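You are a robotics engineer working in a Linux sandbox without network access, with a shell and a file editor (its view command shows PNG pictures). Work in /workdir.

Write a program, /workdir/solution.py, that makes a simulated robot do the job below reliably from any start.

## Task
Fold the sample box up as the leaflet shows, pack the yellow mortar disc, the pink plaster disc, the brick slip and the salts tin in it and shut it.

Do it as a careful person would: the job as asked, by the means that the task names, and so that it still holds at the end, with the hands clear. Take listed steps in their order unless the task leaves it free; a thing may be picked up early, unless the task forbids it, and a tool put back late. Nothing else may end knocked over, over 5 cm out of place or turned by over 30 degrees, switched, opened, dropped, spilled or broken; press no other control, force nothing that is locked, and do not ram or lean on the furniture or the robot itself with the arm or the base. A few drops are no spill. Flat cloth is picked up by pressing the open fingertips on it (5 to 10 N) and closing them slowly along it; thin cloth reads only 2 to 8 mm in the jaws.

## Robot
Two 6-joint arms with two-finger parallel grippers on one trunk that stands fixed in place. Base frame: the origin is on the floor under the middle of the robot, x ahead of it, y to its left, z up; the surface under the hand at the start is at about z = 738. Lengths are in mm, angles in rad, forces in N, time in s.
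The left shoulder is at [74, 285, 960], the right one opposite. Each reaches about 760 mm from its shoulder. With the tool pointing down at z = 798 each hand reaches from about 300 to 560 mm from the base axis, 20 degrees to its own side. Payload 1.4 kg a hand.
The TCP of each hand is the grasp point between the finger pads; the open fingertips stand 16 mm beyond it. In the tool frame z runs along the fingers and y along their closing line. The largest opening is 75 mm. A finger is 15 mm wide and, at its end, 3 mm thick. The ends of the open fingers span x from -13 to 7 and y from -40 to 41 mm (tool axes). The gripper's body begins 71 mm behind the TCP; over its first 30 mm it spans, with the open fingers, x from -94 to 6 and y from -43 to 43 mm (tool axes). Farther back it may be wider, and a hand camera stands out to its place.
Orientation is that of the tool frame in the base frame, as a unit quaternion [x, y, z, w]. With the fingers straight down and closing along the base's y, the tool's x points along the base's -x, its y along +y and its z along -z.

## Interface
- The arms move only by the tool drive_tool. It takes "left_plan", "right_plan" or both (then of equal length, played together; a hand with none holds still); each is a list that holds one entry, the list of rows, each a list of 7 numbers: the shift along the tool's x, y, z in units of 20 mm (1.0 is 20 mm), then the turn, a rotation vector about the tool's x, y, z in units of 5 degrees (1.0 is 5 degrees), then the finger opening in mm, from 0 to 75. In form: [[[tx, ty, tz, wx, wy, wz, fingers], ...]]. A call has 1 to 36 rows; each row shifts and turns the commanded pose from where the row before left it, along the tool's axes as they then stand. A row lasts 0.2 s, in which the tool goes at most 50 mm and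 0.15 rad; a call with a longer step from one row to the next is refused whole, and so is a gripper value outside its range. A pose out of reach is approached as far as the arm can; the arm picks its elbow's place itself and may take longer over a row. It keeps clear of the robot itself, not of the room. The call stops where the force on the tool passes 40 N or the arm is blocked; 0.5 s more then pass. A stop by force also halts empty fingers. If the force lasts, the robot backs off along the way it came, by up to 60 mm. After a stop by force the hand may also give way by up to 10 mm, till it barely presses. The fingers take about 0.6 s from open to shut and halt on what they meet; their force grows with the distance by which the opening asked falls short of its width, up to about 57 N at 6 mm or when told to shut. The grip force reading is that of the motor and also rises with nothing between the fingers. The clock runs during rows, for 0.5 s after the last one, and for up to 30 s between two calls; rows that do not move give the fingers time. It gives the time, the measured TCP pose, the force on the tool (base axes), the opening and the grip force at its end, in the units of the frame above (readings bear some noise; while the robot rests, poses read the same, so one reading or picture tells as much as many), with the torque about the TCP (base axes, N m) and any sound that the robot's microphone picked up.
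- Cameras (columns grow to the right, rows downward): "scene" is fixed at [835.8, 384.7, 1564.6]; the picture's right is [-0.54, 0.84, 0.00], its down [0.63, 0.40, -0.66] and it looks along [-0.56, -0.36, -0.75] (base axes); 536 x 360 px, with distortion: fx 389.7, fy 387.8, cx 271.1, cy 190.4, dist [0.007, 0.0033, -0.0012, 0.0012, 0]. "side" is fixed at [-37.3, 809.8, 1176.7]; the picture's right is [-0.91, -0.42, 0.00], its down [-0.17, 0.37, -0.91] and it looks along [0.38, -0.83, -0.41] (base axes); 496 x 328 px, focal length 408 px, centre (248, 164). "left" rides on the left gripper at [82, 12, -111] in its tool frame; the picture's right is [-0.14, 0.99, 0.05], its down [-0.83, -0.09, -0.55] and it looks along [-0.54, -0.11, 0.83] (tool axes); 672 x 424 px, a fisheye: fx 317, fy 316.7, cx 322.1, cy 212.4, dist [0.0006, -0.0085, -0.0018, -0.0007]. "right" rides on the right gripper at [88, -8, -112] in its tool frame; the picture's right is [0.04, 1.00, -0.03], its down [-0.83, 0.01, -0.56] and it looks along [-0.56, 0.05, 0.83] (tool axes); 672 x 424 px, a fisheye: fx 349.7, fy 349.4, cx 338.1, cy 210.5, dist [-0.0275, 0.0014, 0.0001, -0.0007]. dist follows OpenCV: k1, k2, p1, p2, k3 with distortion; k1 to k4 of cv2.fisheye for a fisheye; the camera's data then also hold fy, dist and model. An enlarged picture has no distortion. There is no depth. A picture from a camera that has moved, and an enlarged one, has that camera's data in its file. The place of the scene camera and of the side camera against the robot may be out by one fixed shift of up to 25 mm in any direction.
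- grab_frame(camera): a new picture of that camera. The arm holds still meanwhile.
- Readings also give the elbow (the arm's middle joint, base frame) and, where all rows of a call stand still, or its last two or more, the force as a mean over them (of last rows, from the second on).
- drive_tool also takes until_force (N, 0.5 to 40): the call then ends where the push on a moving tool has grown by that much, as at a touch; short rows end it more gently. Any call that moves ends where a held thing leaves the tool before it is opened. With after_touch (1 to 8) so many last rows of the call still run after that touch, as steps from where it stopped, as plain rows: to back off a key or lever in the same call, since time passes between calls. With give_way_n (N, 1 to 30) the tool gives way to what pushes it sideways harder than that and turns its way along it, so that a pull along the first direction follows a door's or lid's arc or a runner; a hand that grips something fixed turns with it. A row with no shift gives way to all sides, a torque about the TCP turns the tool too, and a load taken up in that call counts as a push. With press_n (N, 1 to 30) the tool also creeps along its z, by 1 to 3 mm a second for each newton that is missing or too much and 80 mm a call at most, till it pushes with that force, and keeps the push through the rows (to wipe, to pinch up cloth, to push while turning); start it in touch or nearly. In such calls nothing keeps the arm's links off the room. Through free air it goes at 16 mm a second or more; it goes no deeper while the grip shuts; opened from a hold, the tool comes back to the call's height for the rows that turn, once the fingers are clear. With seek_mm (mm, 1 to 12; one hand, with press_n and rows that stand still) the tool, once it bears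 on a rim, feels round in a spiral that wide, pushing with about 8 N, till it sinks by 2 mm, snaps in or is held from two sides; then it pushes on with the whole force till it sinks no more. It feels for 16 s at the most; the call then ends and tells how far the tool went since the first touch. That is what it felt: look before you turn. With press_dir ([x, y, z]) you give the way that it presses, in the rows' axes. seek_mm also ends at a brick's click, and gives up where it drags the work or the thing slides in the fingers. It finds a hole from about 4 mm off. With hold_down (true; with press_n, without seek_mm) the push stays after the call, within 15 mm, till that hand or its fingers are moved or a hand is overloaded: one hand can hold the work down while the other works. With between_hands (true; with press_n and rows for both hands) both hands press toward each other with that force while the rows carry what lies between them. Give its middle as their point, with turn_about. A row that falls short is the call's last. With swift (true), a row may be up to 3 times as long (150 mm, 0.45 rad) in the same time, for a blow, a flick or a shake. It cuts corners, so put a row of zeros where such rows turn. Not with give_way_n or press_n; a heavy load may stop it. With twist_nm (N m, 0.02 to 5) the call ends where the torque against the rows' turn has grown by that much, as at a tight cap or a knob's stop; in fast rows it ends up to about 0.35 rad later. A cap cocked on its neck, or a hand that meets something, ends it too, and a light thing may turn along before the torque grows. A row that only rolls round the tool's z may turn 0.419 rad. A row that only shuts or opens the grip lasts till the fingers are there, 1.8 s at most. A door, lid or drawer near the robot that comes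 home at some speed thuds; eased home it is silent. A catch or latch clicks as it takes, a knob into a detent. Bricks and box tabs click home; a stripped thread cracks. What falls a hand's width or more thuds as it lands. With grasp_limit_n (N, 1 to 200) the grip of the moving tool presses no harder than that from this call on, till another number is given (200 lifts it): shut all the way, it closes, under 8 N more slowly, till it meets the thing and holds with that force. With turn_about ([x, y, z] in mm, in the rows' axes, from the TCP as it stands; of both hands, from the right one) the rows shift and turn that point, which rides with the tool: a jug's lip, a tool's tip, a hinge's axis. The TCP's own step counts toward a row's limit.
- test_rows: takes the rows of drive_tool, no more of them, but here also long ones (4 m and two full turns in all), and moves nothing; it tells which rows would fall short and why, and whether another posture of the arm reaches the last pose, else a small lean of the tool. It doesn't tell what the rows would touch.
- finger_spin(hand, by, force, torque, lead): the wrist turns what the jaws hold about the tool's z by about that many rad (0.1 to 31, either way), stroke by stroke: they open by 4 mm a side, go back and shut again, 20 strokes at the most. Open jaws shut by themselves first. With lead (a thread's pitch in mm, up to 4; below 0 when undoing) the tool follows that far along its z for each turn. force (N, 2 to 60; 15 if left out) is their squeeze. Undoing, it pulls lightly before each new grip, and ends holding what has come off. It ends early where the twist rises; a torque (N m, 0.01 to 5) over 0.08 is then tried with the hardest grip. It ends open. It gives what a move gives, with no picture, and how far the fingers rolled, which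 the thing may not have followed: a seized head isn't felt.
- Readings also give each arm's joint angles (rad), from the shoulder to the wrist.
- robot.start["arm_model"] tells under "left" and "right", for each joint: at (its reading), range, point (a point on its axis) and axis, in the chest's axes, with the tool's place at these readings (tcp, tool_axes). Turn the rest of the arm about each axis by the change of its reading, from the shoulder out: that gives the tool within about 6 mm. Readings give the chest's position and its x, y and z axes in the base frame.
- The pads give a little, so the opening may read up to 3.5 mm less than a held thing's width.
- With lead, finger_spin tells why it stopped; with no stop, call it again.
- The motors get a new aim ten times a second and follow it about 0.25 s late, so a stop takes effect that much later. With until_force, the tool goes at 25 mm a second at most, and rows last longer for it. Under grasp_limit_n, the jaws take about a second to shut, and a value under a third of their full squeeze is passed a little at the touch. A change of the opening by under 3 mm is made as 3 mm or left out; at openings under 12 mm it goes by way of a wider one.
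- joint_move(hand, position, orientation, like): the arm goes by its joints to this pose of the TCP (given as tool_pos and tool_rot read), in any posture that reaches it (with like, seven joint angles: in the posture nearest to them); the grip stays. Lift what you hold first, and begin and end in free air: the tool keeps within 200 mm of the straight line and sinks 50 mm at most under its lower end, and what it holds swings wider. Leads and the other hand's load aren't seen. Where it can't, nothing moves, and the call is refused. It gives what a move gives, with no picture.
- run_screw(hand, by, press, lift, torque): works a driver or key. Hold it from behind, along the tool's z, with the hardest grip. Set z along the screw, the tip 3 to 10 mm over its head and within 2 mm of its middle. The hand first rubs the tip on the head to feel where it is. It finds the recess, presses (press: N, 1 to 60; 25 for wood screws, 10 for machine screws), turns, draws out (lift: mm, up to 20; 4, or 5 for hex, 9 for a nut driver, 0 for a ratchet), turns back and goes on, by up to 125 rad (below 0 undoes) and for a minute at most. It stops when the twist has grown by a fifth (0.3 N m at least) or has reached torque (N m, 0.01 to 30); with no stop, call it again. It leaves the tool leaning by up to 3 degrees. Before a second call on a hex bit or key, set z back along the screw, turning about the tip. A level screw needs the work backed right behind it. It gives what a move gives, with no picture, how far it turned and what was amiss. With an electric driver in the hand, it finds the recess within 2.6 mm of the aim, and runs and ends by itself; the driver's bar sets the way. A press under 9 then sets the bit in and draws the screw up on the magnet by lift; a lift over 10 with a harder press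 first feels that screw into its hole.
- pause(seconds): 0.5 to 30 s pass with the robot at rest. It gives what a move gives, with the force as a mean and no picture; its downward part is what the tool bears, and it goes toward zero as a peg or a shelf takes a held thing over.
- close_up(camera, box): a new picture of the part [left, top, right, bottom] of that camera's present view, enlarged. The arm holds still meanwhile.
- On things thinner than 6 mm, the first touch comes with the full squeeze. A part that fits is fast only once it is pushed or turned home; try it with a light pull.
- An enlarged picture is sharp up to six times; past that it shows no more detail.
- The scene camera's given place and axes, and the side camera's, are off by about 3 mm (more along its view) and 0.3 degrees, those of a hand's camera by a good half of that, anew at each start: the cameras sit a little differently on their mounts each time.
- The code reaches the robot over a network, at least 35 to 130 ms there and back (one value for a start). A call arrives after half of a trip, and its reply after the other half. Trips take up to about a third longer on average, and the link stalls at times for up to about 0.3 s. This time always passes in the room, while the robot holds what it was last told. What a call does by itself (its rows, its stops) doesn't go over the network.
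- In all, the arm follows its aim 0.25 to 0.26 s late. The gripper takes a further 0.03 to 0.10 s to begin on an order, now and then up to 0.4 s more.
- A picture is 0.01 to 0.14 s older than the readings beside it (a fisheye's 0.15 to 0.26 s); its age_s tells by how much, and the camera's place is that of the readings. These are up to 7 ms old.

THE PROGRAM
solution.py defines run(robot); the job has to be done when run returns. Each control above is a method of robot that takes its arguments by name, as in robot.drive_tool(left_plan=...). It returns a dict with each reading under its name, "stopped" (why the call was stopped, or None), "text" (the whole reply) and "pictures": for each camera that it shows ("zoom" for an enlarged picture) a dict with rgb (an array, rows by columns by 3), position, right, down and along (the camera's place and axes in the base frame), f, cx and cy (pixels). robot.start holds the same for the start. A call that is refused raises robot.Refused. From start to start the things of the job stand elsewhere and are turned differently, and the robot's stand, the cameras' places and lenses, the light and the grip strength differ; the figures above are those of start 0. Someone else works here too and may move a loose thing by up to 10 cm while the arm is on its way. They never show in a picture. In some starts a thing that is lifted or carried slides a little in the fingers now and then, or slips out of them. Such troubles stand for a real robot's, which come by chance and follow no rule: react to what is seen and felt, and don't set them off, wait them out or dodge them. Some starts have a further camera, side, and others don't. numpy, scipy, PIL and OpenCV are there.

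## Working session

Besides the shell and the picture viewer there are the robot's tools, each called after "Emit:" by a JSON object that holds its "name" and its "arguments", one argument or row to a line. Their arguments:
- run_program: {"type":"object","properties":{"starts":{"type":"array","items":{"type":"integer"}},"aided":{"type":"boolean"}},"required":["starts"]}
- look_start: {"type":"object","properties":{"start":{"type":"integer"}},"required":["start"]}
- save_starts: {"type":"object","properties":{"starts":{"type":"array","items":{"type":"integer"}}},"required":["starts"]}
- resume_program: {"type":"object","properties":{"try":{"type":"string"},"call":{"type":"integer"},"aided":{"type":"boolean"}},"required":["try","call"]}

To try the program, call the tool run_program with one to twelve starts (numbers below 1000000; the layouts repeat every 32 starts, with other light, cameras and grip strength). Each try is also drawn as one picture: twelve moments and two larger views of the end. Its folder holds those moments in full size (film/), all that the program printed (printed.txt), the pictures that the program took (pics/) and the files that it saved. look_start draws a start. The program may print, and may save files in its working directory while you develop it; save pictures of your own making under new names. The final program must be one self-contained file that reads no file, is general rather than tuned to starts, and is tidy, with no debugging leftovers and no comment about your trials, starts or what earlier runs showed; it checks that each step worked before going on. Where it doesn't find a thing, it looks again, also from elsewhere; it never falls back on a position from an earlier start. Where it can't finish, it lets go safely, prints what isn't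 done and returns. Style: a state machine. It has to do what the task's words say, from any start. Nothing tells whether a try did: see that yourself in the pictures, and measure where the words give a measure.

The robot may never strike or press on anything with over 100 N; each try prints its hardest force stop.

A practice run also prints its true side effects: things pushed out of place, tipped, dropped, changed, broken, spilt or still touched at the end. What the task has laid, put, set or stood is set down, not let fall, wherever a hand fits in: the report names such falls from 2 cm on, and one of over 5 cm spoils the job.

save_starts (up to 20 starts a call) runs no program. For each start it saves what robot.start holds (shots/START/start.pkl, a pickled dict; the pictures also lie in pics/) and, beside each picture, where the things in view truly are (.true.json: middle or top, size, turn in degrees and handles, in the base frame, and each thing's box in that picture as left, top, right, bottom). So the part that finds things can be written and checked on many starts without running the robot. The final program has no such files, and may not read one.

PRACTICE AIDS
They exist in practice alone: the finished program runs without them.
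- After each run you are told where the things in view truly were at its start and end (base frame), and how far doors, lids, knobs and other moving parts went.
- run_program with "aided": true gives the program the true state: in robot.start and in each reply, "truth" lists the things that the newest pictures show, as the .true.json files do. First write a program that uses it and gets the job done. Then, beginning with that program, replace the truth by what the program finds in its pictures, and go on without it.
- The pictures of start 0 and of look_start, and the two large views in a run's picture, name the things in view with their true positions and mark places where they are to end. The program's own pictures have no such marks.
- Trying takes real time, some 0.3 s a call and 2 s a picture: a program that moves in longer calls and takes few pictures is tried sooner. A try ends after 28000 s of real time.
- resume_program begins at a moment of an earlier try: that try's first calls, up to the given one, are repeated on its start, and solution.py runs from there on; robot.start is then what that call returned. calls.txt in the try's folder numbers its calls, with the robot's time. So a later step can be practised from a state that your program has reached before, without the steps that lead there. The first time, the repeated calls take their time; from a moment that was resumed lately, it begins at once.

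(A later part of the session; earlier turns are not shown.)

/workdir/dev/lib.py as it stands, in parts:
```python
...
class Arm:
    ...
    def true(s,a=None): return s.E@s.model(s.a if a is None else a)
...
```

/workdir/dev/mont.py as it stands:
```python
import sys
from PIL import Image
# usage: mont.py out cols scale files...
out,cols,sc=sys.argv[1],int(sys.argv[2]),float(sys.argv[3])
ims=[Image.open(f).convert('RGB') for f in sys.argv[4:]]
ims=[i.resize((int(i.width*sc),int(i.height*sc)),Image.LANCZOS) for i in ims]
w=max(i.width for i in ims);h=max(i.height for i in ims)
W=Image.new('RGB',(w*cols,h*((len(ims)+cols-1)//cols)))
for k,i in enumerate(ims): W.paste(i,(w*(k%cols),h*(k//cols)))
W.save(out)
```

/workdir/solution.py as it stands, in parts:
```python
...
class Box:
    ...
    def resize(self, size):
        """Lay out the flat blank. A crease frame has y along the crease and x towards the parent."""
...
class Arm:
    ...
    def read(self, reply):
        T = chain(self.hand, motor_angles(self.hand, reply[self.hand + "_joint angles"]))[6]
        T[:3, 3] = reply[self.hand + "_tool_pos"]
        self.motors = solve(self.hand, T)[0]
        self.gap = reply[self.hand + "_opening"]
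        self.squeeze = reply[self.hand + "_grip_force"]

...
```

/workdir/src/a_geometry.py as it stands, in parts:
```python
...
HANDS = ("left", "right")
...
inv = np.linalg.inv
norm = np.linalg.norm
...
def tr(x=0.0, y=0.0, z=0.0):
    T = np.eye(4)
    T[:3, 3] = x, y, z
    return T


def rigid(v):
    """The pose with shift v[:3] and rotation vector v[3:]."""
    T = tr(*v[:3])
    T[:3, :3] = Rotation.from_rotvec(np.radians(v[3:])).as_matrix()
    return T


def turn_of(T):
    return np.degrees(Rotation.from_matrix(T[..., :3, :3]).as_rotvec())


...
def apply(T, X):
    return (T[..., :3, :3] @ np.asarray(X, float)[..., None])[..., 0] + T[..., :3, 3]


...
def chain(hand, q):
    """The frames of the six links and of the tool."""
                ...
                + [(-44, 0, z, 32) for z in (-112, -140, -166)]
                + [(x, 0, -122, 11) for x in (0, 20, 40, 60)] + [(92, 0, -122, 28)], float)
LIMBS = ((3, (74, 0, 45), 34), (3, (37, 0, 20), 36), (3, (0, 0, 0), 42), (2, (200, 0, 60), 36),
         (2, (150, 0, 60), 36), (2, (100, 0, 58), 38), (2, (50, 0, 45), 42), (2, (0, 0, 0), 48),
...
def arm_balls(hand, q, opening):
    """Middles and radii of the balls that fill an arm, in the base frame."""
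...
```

Emit:
{"name": "run_program", "arguments": {
  "starts": [20,23,12],
  "aided": true
}}

```text
start 20: the program ran to its end; ended at 243 s after 178 calls; force stops 0; side effects: none; picture: runs/059_start20/film.png
truly, at the start (base frame, mm): sample box middle [443.0, 61.0, 740.0], turned 7.0 degrees; yellow mortar disc middle [240.0, -47.0, 747.0], turned 73.0 degrees; sample box inside top [443.0, 62.0, 741.0], turned 7.0 degrees; pink plaster disc middle [504.0, -267.0, 747.0], turned 70.0 degrees; brick slip middle [308.0, -179.0, 747.0], turned 107.0 degrees; salts tin middle [200.0, -149.0, 748.0], turned -157.0 degrees; sample box left side middle [316.0, 45.0, 740.0], turned to 0.0 degrees (shut 90.0, open 0.0); sample box left back ear middle [302.0, 160.0, 740.0], turned to 0.0 degrees (shut 90.0, open 0.0); sample box left front ear middle [330.0, -72.0, 740.0], turned to -0.0 degrees (shut 90.0, open 0.0); sample box back wall middle [430.0, 175.0, 740.0], turned to -0.0 degrees (shut 90.0, open 0.0); sample box front wall middle [457.0, -54.0, 740.0], turned to -0.0 degrees (shut 90.0, open 0.0); sample box inner wall middle [463.0, -109.0, 740.0], turned to 0.0 degrees (shut 90.0, open 0.0); sample box wall top middle [460.0, -82.0, 740.0], turned to -0.0 degrees (shut 90.0, open 0.0); sample box left lid wing middle [299.0, 274.0, 740.0], turned to 0.0 degrees (shut 90.0, open 0.0); sample box lid middle [417.0, 285.0, 740.0], turned to 0.0 degrees (shut 90.0, open 0.0); sample box right side middle [571.0, 76.0, 740.0], turned to 0.0 degrees (shut 90.0, open 0.0)
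truly, at the end (base frame, mm): sample box middle [451.0, 58.0, 740.0], turned 7.0 degrees; yellow mortar disc middle [240.0, -47.0, 747.0], turned 73.0 degrees; sample box inside top [451.0, 60.0, 741.0], turned 7.0 degrees; pink plaster disc middle [504.0, -267.0, 747.0], turned 70.0 degrees; brick slip middle [308.0, -179.0, 747.0], turned 107.0 degrees; salts tin middle [200.0, -149.0, 748.0], turned -157.0 degrees; sample box front wall middle [464.0, -57.0, 740.0], turned to -0.0 degrees (shut 90.0, open 0.0); sample box wall top middle [467.0, -84.0, 740.0], turned to 0.4 degrees (shut 90.0, open 0.0); sample box back wall middle [438.0, 173.0, 740.0], turned to -0.0 degrees (shut 90.0, open 0.0); sample box inner wall middle [470.0, -112.0, 740.0], turned to -0.0 degrees (shut 90.0, open 0.0); sample box lid middle [425.0, 282.0, 740.0], turned to 0.0 degrees (shut 90.0, open 0.0); sample box left front ear middle [337.0, -75.0, 740.0], turned to 0.0 degrees (shut 90.0, open 0.0); sample box left back ear middle [310.0, 157.0, 740.0], turned to 0.0 degrees (shut 90.0, open 0.0); sample box right front ear middle [592.0, -45.0, 740.0], turned to 0.0 degrees (shut 90.0, open 0.0); sample box right back ear middle [566.0, 187.0, 740.0], turned to 0.0 degrees (shut 90.0, open 0.0); sample box left lid wing middle [307.0, 272.0, 740.0], turned to 0.0 degrees (shut 90.0, open 0.0)
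truly, parts that move: sample box left side turns from 90 (shut) to 0 (open) degrees: 0 at the start, 0 to 0 on the way, 0 at the end; sample box left back ear turns from 90 (shut) to 0 (open) degrees: 0 at the start, 0 to 0 on the way, 0 at the end; sample box left front ear turns from 90 (shut) to 0 (open) degrees: -0 at the start, -0 to -0 on the way, 0 at the end; sample box back wall turns from 90 (shut) to 0 (open) degrees: -0 at the start, -0 to -0 on the way, -0 at the end; sample box front wall turns from 90 (shut) to 0 (open) degrees: -0 at the start, -0.1 to -0 on the way, -0 at the end; sample box inner wall turns from 90 (shut) to 0 (open) degrees: 0 at the start, 0 to 0 on the way, -0 at the end; sample box wall top turns from 90 (shut) to 0 (open) degrees: -0 at the start, -0 to 0.4 on the way, 0.4 at the end; sample box left lid wing turns from 90 (shut) to 0 (open) degrees: 0 at the start, 0 to 0 on the way, 0 at the end
82

start 23: the program ran to its end; ended at 241 s after 179 calls; force stops 0; side effects: none; picture: runs/059_start23/film.png
truly, at the start (base frame, mm): sample box middle [440.0, 117.0, 735.0], turned -4.0 degrees; yellow mortar disc middle [220.0, -47.0, 744.0], turned 143.0 degrees; sample box inside top [440.0, 118.0, 737.0], turned -4.0 degrees; pink plaster disc middle [289.0, -146.0, 744.0], turned -151.0 degrees; brick slip middle [524.0, -166.0, 743.0], turned 23.0 degrees; salts tin middle [414.0, -291.0, 744.0], turned -175.0 degrees; sample box left front ear middle [302.0, 3.0, 735.0], turned to -0.0 degrees (shut 90.0, open 0.0); sample box left side middle [311.0, 126.0, 735.0], turned to 0.0 degrees (shut 90.0, open 0.0); sample box front wall middle [431.0, -6.0, 735.0], turned to -0.0 degrees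 (shut 90.0, open 0.0); sample box inner wall middle [426.0, -64.0, 735.0], turned to -0.0 degrees (shut 90.0, open 0.0); sample box left back ear middle [320.0, 248.0, 735.0], turned to 0.0 degrees (shut 90.0, open 0.0); sample box wall top middle [428.0, -35.0, 735.0], turned to -0.0 degrees (shut 90.0, open 0.0); sample box back wall middle [449.0, 239.0, 735.0], turned to -0.0 degrees (shut 90.0, open 0.0); sample box right front ear middle [560.0, -17.0, 735.0], turned to -0.0 degrees (shut 90.0, open 0.0); sample box right side middle [569.0, 107.0, 735.0], turned to 0.0 degrees (shut 90.0, open 0.0); sample box left lid wing middle [339.0, 368.0, 735.0], turned to 0.0 degrees (shut 90.0, open 0.0)
truly, at the end (base frame, mm): sample box middle [442.0, 117.0, 735.0], turned -4.0 degrees; yellow mortar disc middle [220.0, -47.0, 744.0], turned 143.0 degrees; sample box inside top [442.0, 119.0, 737.0], turned -4.0 degrees; pink plaster disc middle [289.0, -146.0, 744.0], turned -151.0 degrees; brick slip middle [524.0, -166.0, 743.0], turned 23.0 degrees; salts tin middle [414.0, -291.0, 744.0], turned -175.0 degrees; sample box front wall middle [433.0, -5.0, 735.0], turned to -0.0 degrees (shut 90.0, open 0.0); sample box wall top middle [430.0, -34.0, 735.0], turned to 0.3 degrees (shut 90.0, open 0.0); sample box back wall middle [451.0, 239.0, 735.0], turned to -0.0 degrees (shut 90.0, open 0.0); sample box inner wall middle [428.0, -63.0, 736.0], turned to -0.0 degrees (shut 90.0, open 0.0); sample box lid middle [460.0, 356.0, 735.0], turned to 0.0 degrees (shut 90.0, open 0.0); sample box left back ear middle [322.0, 249.0, 735.0], turned to 0.0 degrees (shut 90.0, open 0.0); sample box left front ear middle [304.0, 3.0, 735.0], turned to 0.0 degrees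 (shut 90.0, open 0.0); sample box right front ear middle [561.0, -16.0, 735.0], turned to 0.0 degrees (shut 90.0, open 0.0); sample box right back ear middle [580.0, 229.0, 735.0], turned to 0.0 degrees (shut 90.0, open 0.0); sample box left lid wing middle [341.0, 369.0, 735.0], turned to 0.0 degrees (shut 90.0, open 0.0)
truly, parts that move: sample box left front ear turns from 90 (shut) to 0 (open) degrees: -0 at the start, -0 to -0 on the way, 0 at the end; sample box left side turns from 90 (shut) to 0 (open) degrees: 0 at the start, 0 to 0 on the way, 0 at the end; sample box front wall turns from 90 (shut) to 0 (open) degrees: -0 at the start, -0 to -0 on the way, -0 at the end; sample box inner wall turns from 90 (shut) to 0 (open) degrees: -0 at the start, -0 to -0 on the way, -0 at the end; sample box left back ear turns from 90 (shut) to 0 (open) degrees: 0 at the start, 0 to 0 on the way, 0 at the end; sample box wall top turns from 90 (shut) to 0 (open) degrees: -0 at the start, -0 to 0.3 on the way, 0.3 at the end; sample box back wall turns from 90 (shut) to 0 (open) degrees: -0 at the start, -0 to -0 on the way, -0 at the end; sample box right front ear turns from 90 (shut) to 0 (open) degrees: -0 at the start, -0 to -0 on the way, 0 at the end
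82

start 12: the program ran to its end; ended at 229 s after 162 calls; force stops 0; side effects: none; picture: runs/059_start12/film.png
truly, at the start (base frame, mm): sample box middle [509.0, 125.0, 744.0], turned 11.0 degrees; yellow mortar disc middle [351.0, -354.0, 752.0], turned 176.0 degrees; sample box inside top [509.0, 126.0, 746.0], turned 11.0 degrees; pink plaster disc middle [645.0, -230.0, 752.0], turned -19.0 degrees; brick slip middle [445.0, -130.0, 751.0], turned -62.0 degrees; salts tin middle [559.0, -161.0, 753.0], turned -125.0 degrees; sample box left side middle [379.0, 100.0, 744.0], turned to 0.0 degrees (shut 90.0, open 0.0); sample box left front ear middle [401.0, -13.0, 744.0], turned to -0.0 degrees (shut 90.0, open 0.0); sample box left back ear middle [358.0, 210.0, 744.0], turned to 0.0 degrees (shut 90.0, open 0.0); sample box front wall middle [531.0, 14.0, 744.0], turned to -0.0 degrees (shut 90.0, open 0.0); sample box wall top middle [536.0, -15.0, 744.0], turned to -0.0 degrees (shut 90.0, open 0.0); sample box left lid wing middle [348.0, 322.0, 744.0], turned to 0.0 degrees (shut 90.0, open 0.0); sample box inner wall middle [541.0, -43.0, 744.0], turned to -0.0 degrees (shut 90.0, open 0.0); sample box back wall middle [488.0, 236.0, 744.0], turned to -0.0 degrees (shut 90.0, open 0.0); sample box lid middle [468.0, 341.0, 744.0], turned to 0.0 degrees (shut 90.0, open 0.0); sample box right side middle [640.0, 149.0, 744.0], turned to 0.0 degrees (shut 90.0, open 0.0)
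truly, at the end (base frame, mm): sample box middle [512.0, 125.0, 744.0], turned 11.0 degrees; yellow mortar disc middle [351.0, -354.0, 752.0], turned 176.0 degrees; sample box inside top [512.0, 127.0, 746.0], turned 11.0 degrees; pink plaster disc middle [645.0, -230.0, 752.0], turned -19.0 degrees; brick slip middle [445.0, -130.0, 751.0], turned -62.0 degrees; salts tin middle [559.0, -161.0, 753.0], turned -125.0 degrees; sample box wall top middle [539.0, -15.0, 744.0], turned to 0.4 degrees (shut 90.0, open 0.0); sample box front wall middle [534.0, 14.0, 744.0], turned to -0.0 degrees (shut 90.0, open 0.0); sample box inner wall middle [545.0, -43.0, 745.0], turned to 0.0 degrees (shut 90.0, open 0.0); sample box back wall middle [491.0, 236.0, 744.0], turned to -0.0 degrees (shut 90.0, open 0.0); sample box lid middle [471.0, 342.0, 744.0], turned to 0.0 degrees (shut 90.0, open 0.0); sample box left front ear middle [404.0, -13.0, 744.0], turned to 0.0 degrees (shut 90.0, open 0.0); sample box left back ear middle [361.0, 210.0, 744.0], turned to 0.0 degrees (shut 90.0, open 0.0); sample box left lid wing middle [350.0, 322.0, 744.0], turned to 0.0 degrees (shut 90.0, open 0.0); sample box right front ear middle [664.0, 37.0, 744.0], turned to 0.0 degrees (shut 90.0, open 0.0); sample box right back ear middle [621.0, 260.0, 744.0], turned to 0.0 degrees (shut 90.0, open 0.0)
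truly, parts that move: sample box left side turns from 90 (shut) to 0 (open) degrees: 0 at the start, 0 to 0 on the way, 0 at the end; sample box left front ear turns from 90 (shut) to 0 (open) degrees: -0 at the start, -0 to -0 on the way, 0 at the end; sample box left back ear turns from 90 (shut) to 0 (open) degrees: 0 at the start, 0 to 0 on the way, 0 at the end; sample box front wall turns from 90 (shut) to 0 (open) degrees: -0 at the start, -0.1 to -0 on the way, -0 at the end; sample box wall top turns from 90 (shut) to 0 (open) degrees: -0 at the start, -0 to 0.4 on the way, 0.4 at the end; sample box left lid wing turns from 90 (shut) to 0 (open) degrees: 0 at the start, 0 to 0 on the way, 0 at the end; sample box inner wall turns from 90 (shut) to 0 (open) degrees: -0 at the start, -0 to -0 on the way, 0 at the end; sample box back wall turns from 90 (shut) to 0 (open) degrees: -0 at the start, -0 to -0 on the way, -0 at the end
the right arm would pass a joint limit
76
```

```bash
cd /workdir; ls runs | tail -3
```

```text
059_start12
059_start20
059_start23
```

```bash
cd /workdir; ls -la --time-style=full-iso runs/059_start*/data.pkl runs/059_start*/solution.py | awk '{print $7,$9}'; cat > dev/t.py <<'E'
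import pickle
O={};exec(open('dev/base.py').read(),O)
exec(open('src/a_geometry.py').read())
I=[]
for s in (20,23,12):
  for d in pickle.load(open(f'runs/059_start{s}/data.pkl','rb'))['D']:
    if d['tag']=='scene' and d['h']=='right':
        p=d['pic'];im=(255*(p['rgb']/255)**.55).astype(np.uint8);X,r=arm_balls(d['h'],d['q'],d['o']);u=O['project'](p,X);m=np.zeros(im.shape[:2],np.uint8)
        for x,k,q in zip(X,u,r): cv2.circle(m,tuple(k.astype(int)),int(q*p['f']/norm(x-p['position'])),255,-1)
        cv2.drawContours(im,cv2.findContours(m,1,1)[0],-1,(0,255,0),1);I.append(cv2.resize(im,(520,404)))
cv2.imwrite('dev/m.png',np.vstack([np.hstack(I[0::2]),np.hstack(I[1::2])])[...,::-1])
E
python3 dev/t.py
```

```text
02:37:34.942725066 runs/059_start12/data.pkl
02:34:36.843798837 runs/059_start12/solution.py
02:38:01.210726026 runs/059_start20/data.pkl
02:34:36.771382332 runs/059_start20/solution.py
02:37:56.810725865 runs/059_start23/data.pkl
02:34:37.246964273 runs/059_start23/solution.py
```

View /workdir/dev/m.png

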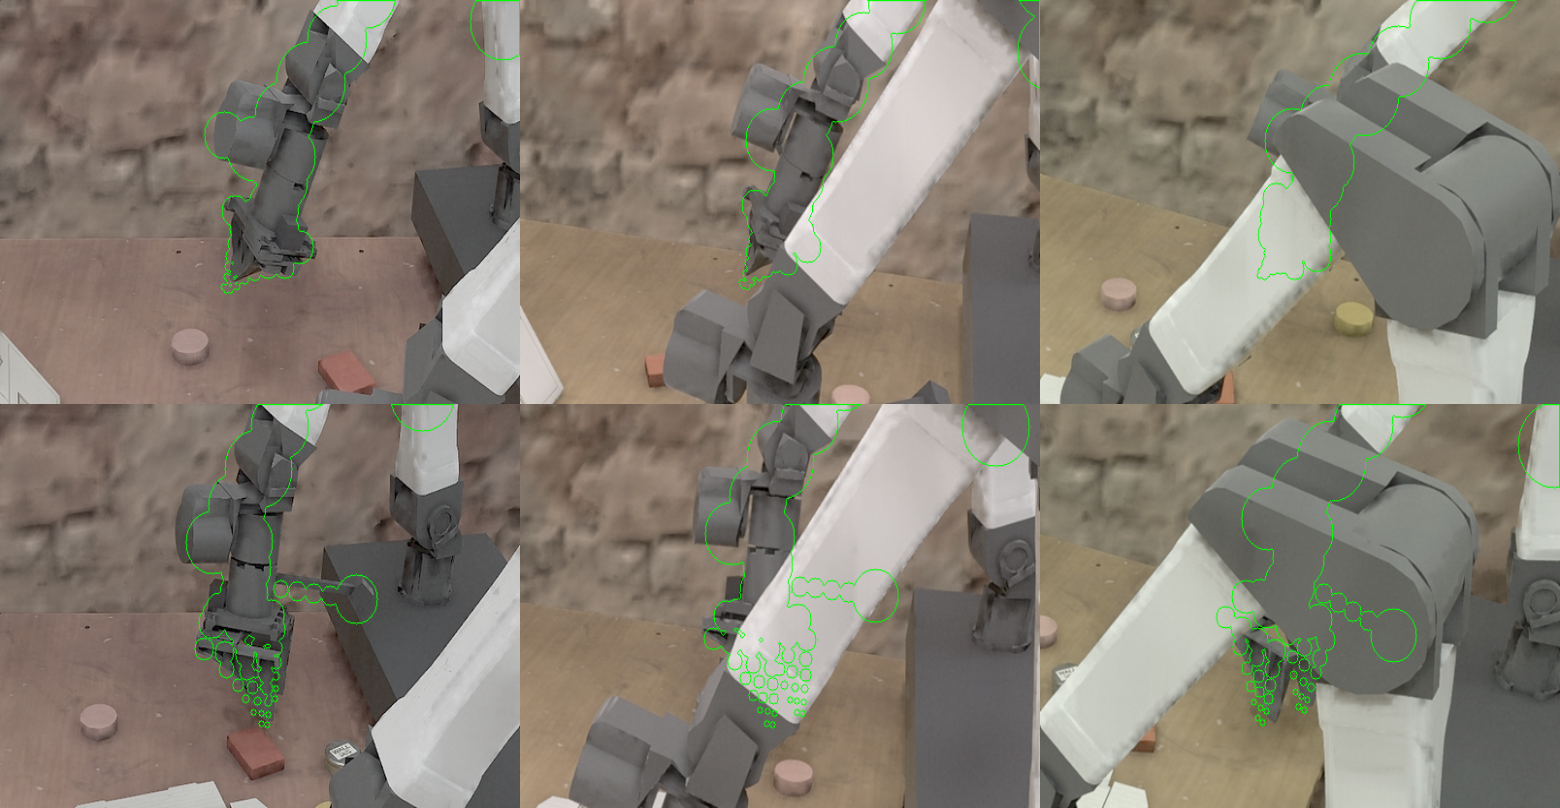

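```bash
cd /workdir; python3 - <<'E'
s=open('src/a_geometry.py').read()
s=s.replace("LIMBS = ((3, (74, 0, 45), 34), (3, (37, 0, 20), 36),","LIMBS = ((3, (70, 0, 62), 40), (3, (37, 0, 10), 36),").replace("(92, 0, -122, 28)","(92, 0, -122, 26)")
open('src/a_geometry.py','w').write(s)
E
cat > dev/id1.py <<'E'
import pickle,sys
O={};exec(open('dev/base.py').read()+open('dev/vis.py').read(),O)
exec(open('src/a_geometry.py').read())
np.set_printoptions(precision=2,suppress=True,linewidth=200)
for s in (20,23,12):
    Z=pickle.load(open(f'runs/059_start{s}/data.pkl','rb'));P=O['panels'](*Z['size']);B=Z['pose'];out=[]
    for h in HANDS:
        D=[d for d in Z['D'] if d['h']==h and d['tag']!='scene'];Q=np.array([d['q'] for d in D]);C=np.array([O['cam_frame'](d['pic']) for d in D])
        M=inv(chain(h,Q)[6])@C;print(s,h,'mount',M[:,:3,3].mean(0),M[:,:3,3].std(0),turn_of(inv(M[0])@M).std(0))
        x=np.zeros(12)
        for it,rg in enumerate(((30,20,12,8,5,3,3),(14,8,5,3,3),(8,5,3,3))):
            cam=lambda x:tr(*x[9:])@chain(h,Q+x[:6])[6]@tr(*x[6:9])@M
            R=[O['fit_cam'](O['with_frame'](d['pic'],c),B,P,ranges=rg,prior=(8,4)) for d,c in zip(D,cam(x))]
            T=np.array([r[1] for r in R])@cam(x);ok=np.array([r[2][0]>60 and r[2][0]>.55*r[2][1] for r in R])
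            k=ok&(np.arange(len(D))<28)
            def f(x): E=inv(T[k])@cam(x)[k];return np.r_[E[:,:3,3].ravel(),4*turn_of(E).ravel(),x/4]
            r=least_squares(f,x,loss='cauchy',f_scale=3);x=r.x
        print(k.sum(),x,np.sqrt(np.mean(r.fun**2)),np.median([r[2][0]/r[2][1] for r in R]),np.median([r[2][2] for r in R]))
        for d,t,o,m in zip(D,T,ok,M):
            p=O['with_frame'](d['pic'],t);X,Oo,N=O['edge_points'](P,{n:B for n in P},t[:3,3]);u,n,good,_=O['match_edges'](p,X,Oo,3)
            d.update(T=t,ok=o,M=m,X=apply(inv(B),X[good]),u=u[good],n=n[good],N=N[good],O=Oo[good,0]@B[:3,:3]);d['pic']={k:v for k,v in d['pic'].items() if k not in('rgb','lb','dark')};out.append(d)
    pickle.dump((out,B,Z['size']),open(f'dev/id_{s}.pkl','wb'))
E
time python3 dev/id1.py
```

```text
20 left mount [  81.84    5.17 -106.59] [0.16 0.16 0.15] [0.06 0.05 0.04]
28 [-0.61 -0.31  0.52  2.17  3.69  1.74  0.23 -2.03  1.85 10.07 -8.57 -2.72] 1.2531180751661324 0.9681274900398407 0.19
20 right mount [  86.22   -6.92 -110.43] [0.18 0.19 0.15] [0.05 0.05 0.06]
28 [ 0.84 -0.41  1.36 -2.1  -2.44  3.39 -1.21  1.4  -2.19  0.41  1.15  2.06] 1.3247159048256714 0.9574468085106383 0.19
23 left mount [  86.27    7.92 -111.46] [0.18 0.18 0.17] [0.07 0.05 0.06]
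28 [  0.11   0.74  -1.38  -0.93   0.06  -1.3   -2.75  -1.92   0.83 -13.59  -1.08   1.11] 2.176453513406899 0.8 0.32
23 right mount [  85.47   -5.87 -110.57] [0.19 0.19 0.19] [0.08 0.05 0.05]
28 [ 0.1  -0.05  0.72 -1.88  0.59 -0.02 -3.05  1.43  0.42 -1.03 -7.78  2.01] 2.9590536438223074 0.8549222797927462 0.24
12 left mount [  75.08   10.4  -109.87] [0.2  0.18 0.16] [0.06 0.06 0.06]
28 [ 0.21 -0.27  1.    0.29  0.4   0.15  1.5  -0.82 -2.93  5.6  -4.37  0.13] 1.130201048764275 0.953781512605042 0.2
12 right mount [  84.32   -7.95 -108.97] [0.18 0.18 0.16] [0.07 0.05 0.05]
28 [ 0.38 -0.54  1.02 -0.3  -1.22 -4.47 -3.08  1.06 -0.67  6.33  5.53 -1.84] 1.8433089585183053 0.8940845401341364 0.17
real	1m4.611s
user	1m3.342s
sys	0m0.557s
```

```bash
cd /workdir; cat > dev/id2.py <<'E'
import pickle,sys
O={};exec(open('dev/base.py').read()+open('dev/vis.py').read(),O)
exec(open('src/a_geometry.py').read())
np.set_printoptions(precision=2,suppress=True,linewidth=200)
for s in (20,23,12):
    D,B,size=pickle.load(open(f'dev/id_{s}.pkl','rb'));D=[d for d in D if d['ok']]
    key=lambda n,o:n.rstrip('LR')+('x' if abs(o[0])>.95 else 'y' if abs(o[1])>.95 else 'd+' if o[1]>0 else 'd-')
    K=sorted({key(n,o) for d in D for n,o in zip(d['N'],d['O'])});A=[];b=[]
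    for d in D:
        f=lambda x,e=0:np.sum((O['project'](O['with_frame'](d['pic'],d['T']@rigid(x)),apply(B,d['X']+e*d['O']))-d['u'])*d['n'],1)
        r=f(np.zeros(6));J=np.array([(f(e*.01)-r)/.01 for e in np.eye(6)]).T;g=(f(np.zeros(6),.01)-r)/.01
        E=np.array([[key(n,o)==k for k in K] for n,o in zip(d['N'],d['O'])])*g[:,None];Pn=np.eye(len(r))-J@np.linalg.pinv(J);A.append(Pn@E);b.append(-Pn@r)
    x=np.linalg.lstsq(np.vstack(A+[np.eye(len(K))*3]),np.r_[np.concatenate(b),np.zeros(len(K))],rcond=None)[0]
    print(s,size,' '.join(f'{k}:{v:.1f}' for k,v in zip(K,x)))
import json,glob
T={t['name']:t for f in glob.glob('shots/23/**/*.true.json',recursive=True) for t in json.load(open(f))['things']}
for n in ('sample box','sample box inside','sample box lid','sample box left back ear','sample box lid flap','sample box left lid wing'): print({k:v for k,v in T.get(n,{}).items() if k not in ('box','shut','open')})
E
python3 dev/id2.py
```

```text
20 [208.   181.    48.37] backx:-0.3 beard+:0.3 bearx:-0.2 beary:1.1 feard-:-0.5 fearx:-0.4 feary:0.5 flapx:0.1 flapy:-0.6 frontx:0.1 innerx:0.7 innery:1.5 sidex:0.0 topx:0.4 wingd+:0.2 wingd-:-0.1 wingx:0.1 wingy:-0.7
23 [206.   192.    54.15] backx:0.5 beard+:0.0 bearx:-1.2 beary:2.5 feard-:-0.9 fearx:-1.3 feary:1.6 flapx:0.8 flapy:-1.2 frontx:0.9 innerx:1.4 innery:-1.2 sidex:-0.9 topx:1.1 wingd+:0.5 wingd-:-0.8 wingx:-0.8 wingy:-0.1
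12 [213.   173.    50.99] backx:-0.4 beard+:0.1 bearx:-0.1 beary:0.6 feard-:-0.4 fearx:-0.3 feary:0.6 flapx:-0.3 flapy:-0.9 frontx:-0.1 innerx:0.6 innery:1.7 sidex:0.1 topx:0.1 wingd+:-0.1 wingd-:0.2 wingx:0.1 wingy:-0.5
{'name': 'sample box', 'centre': [440.0, 117.0, 735.0], 'size': [206.0, 192.0, 3.0], 'yaw': -4.0, 'tilt': 0, 'foot_top_z': [734.0, 737.0]}
{'name': 'sample box inside', 'top': [440.0, 118.0, 737.0], 'size': [179.0, 155.0], 'yaw': -4.0}
{}
{'name': 'sample box left back ear', 'centre': [320.0, 248.0, 735.0], 'handles': [[332.0, 270.0, 735.0]], 'moves': 'turns', 'axis': [1.0, -0.08, 0.0], 'pivot': [317.0, 219.0, 735.0], 'now': 0.0, 'shut_open': [90.0, 0.0]}
{}
{'name': 'sample box left lid wing', 'centre': [339.0, 368.0, 735.0], 'handles': [[325.0, 382.0, 735.0]], 'moves': 'turns', 'axis': [0.08, 1.0, 0.0], 'pivot': [359.0, 363.0, 735.0], 'now': 0.0, 'shut_open': [90.0, 0.0]}
```

```bash
cd /workdir; ls runs/032_start0/pics/*left.png | tr '\n' ' ' | sed 's/runs.032_start0.pics.//g'; echo; ls runs/033_start0/pics/*right.png | tr '\n' ' '| sed 's/runs.033_start0.pics.//g'; A=$(ls runs/032_start0/pics/*left.png | tail -3 | head -1); B=$(ls runs/033_start0/pics/*right.png | head -2|tail -1); C=$(ls runs/053_start0/pics/*left.png | tail -3|head -1); D=$(ls runs/058_start0/pics/*right.png | head -2|tail -1); python3 dev/mont.py dev/m.png 2 1 $A $B $C $D
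```

```text
225_left.png 253_left.png 256_left.png 259_left.png 268_left.png 271_left.png 273_left.png 279_left.png 294_left.png 
312_right.png 314_right.png 316_right.png 318_right.png 320_right.png 322_right.png 324_right.png 326_right.png 328_right.png 331_right.png 333_right.png 336_right.png 338_right.png 340_right.png 342_right.png 344_right.png 346_right.png 348_right.png 351_right.png 
```

View /workdir/dev/m.png

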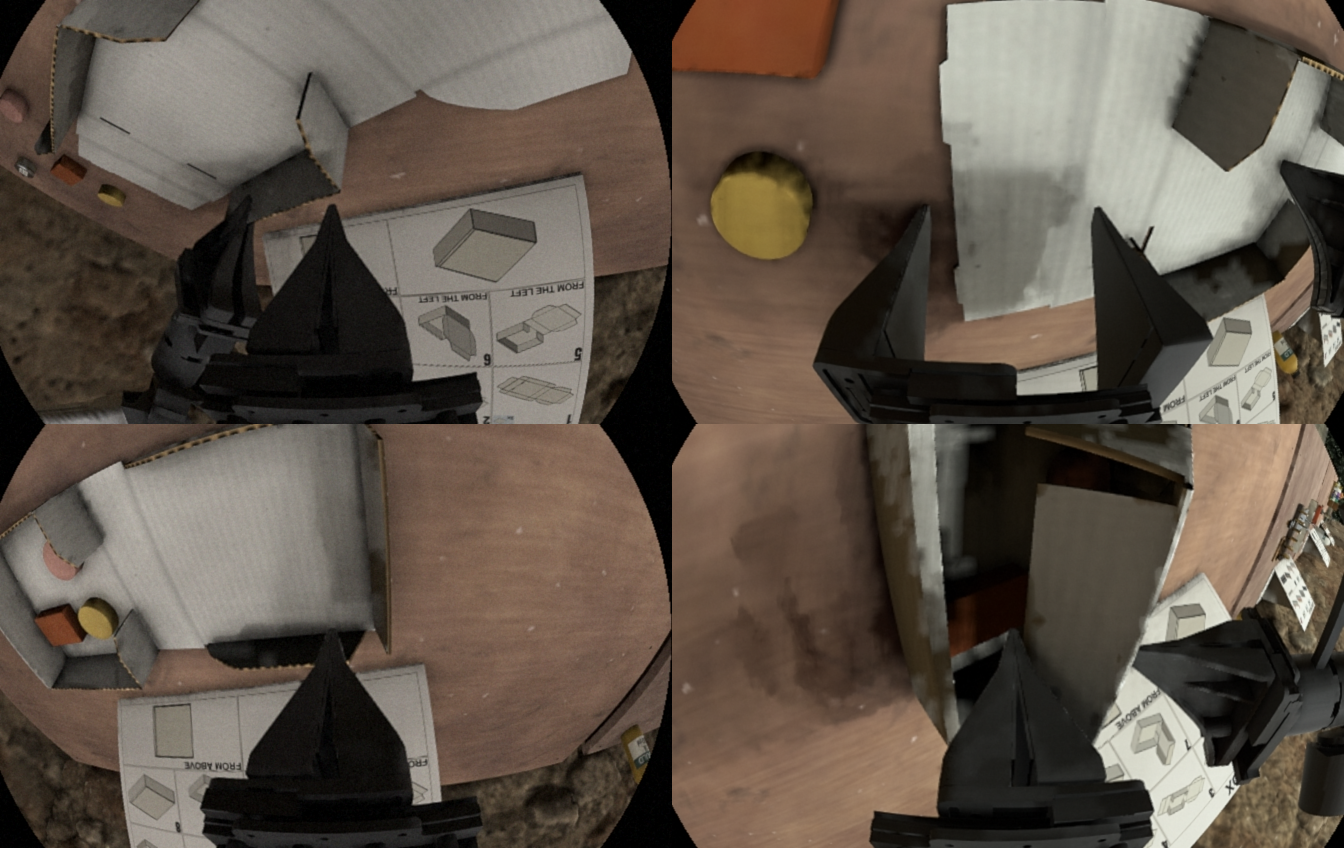

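```bash
cd /workdir && ls . src dev runs | head -220 && wc -l src/* dev/*.py
```

```text
.:
dev
pics
runs
shots
solution.py
src
start0

dev:
b.sh
base.py
cam.py
ck_cal0.pkl
ck_p1.pkl
ck_p2.pkl
ck_p3.pkl
ck_p4.pkl
ck_p5.pkl
ck_p6.pkl
ck_p7.pkl
ck_s1.pkl
dry.py
e.py
e1.py
e2.py
e3.py
e_close.py
e_close2.py
e_over.py
e_tuck.py
e_wings.py
fake.py
id1.py
id2.py
id_12.pkl
id_20.pkl
id_23.pkl
kp.py
lib.py
m.png
m2.png
m3.png
mont.py
o0.png
o1.png
ops.py
ortho.py
rig.py
summ.py
t.py
vis.py
x_data.py

runs:
003_start2
004_start2
005_start20
005_start28
006_start19
006_start9
007_start0
008_start0
009_start0
010_start0
011_start0
012_start0
013_start0
014_start0
015_start0
016_start0
017_start0
018_start0
019_start0
020_start0
021_start0
022_start0
023_start0
024_start0
025_start0
026_start0
027_start0
028_start0
029_start0
030_start0
031_start0
032_start0
033_start0
034_start0
035_start0
036_start0
037_start0
038_start0
039_start0
040_start0
041_start0
042_start0
043_start0
044_start0
045_start0
046_start0
047_start0
048_start0
049_start0
050_start0
051_start0
052_start0
053_start0
054_start0
055_start0
056_start0
057_start0
058_start0
059_start12
059_start20
059_start23

src:
a_geometry.py
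b_box.py
d_motion.py
  204 src/a_geometry.py
   72 src/b_box.py
   96 src/d_motion.py
   81 dev/base.py
   26 dev/cam.py
   24 dev/dry.py
   12 dev/e.py
   19 dev/e1.py
   19 dev/e2.py
   11 dev/e3.py
   25 dev/e_close.py
   31 dev/e_close2.py
   32 dev/e_over.py
   12 dev/e_tuck.py
   13 dev/e_wings.py
   19 dev/fake.py
   22 dev/id1.py
   17 dev/id2.py
    8 dev/kp.py
  399 dev/lib.py
   10 dev/mont.py
   72 dev/ops.py
   14 dev/ortho.py
  152 dev/rig.py
   11 dev/summ.py
   11 dev/t.py
   94 dev/vis.py
   46 dev/x_data.py
 1552 total
```

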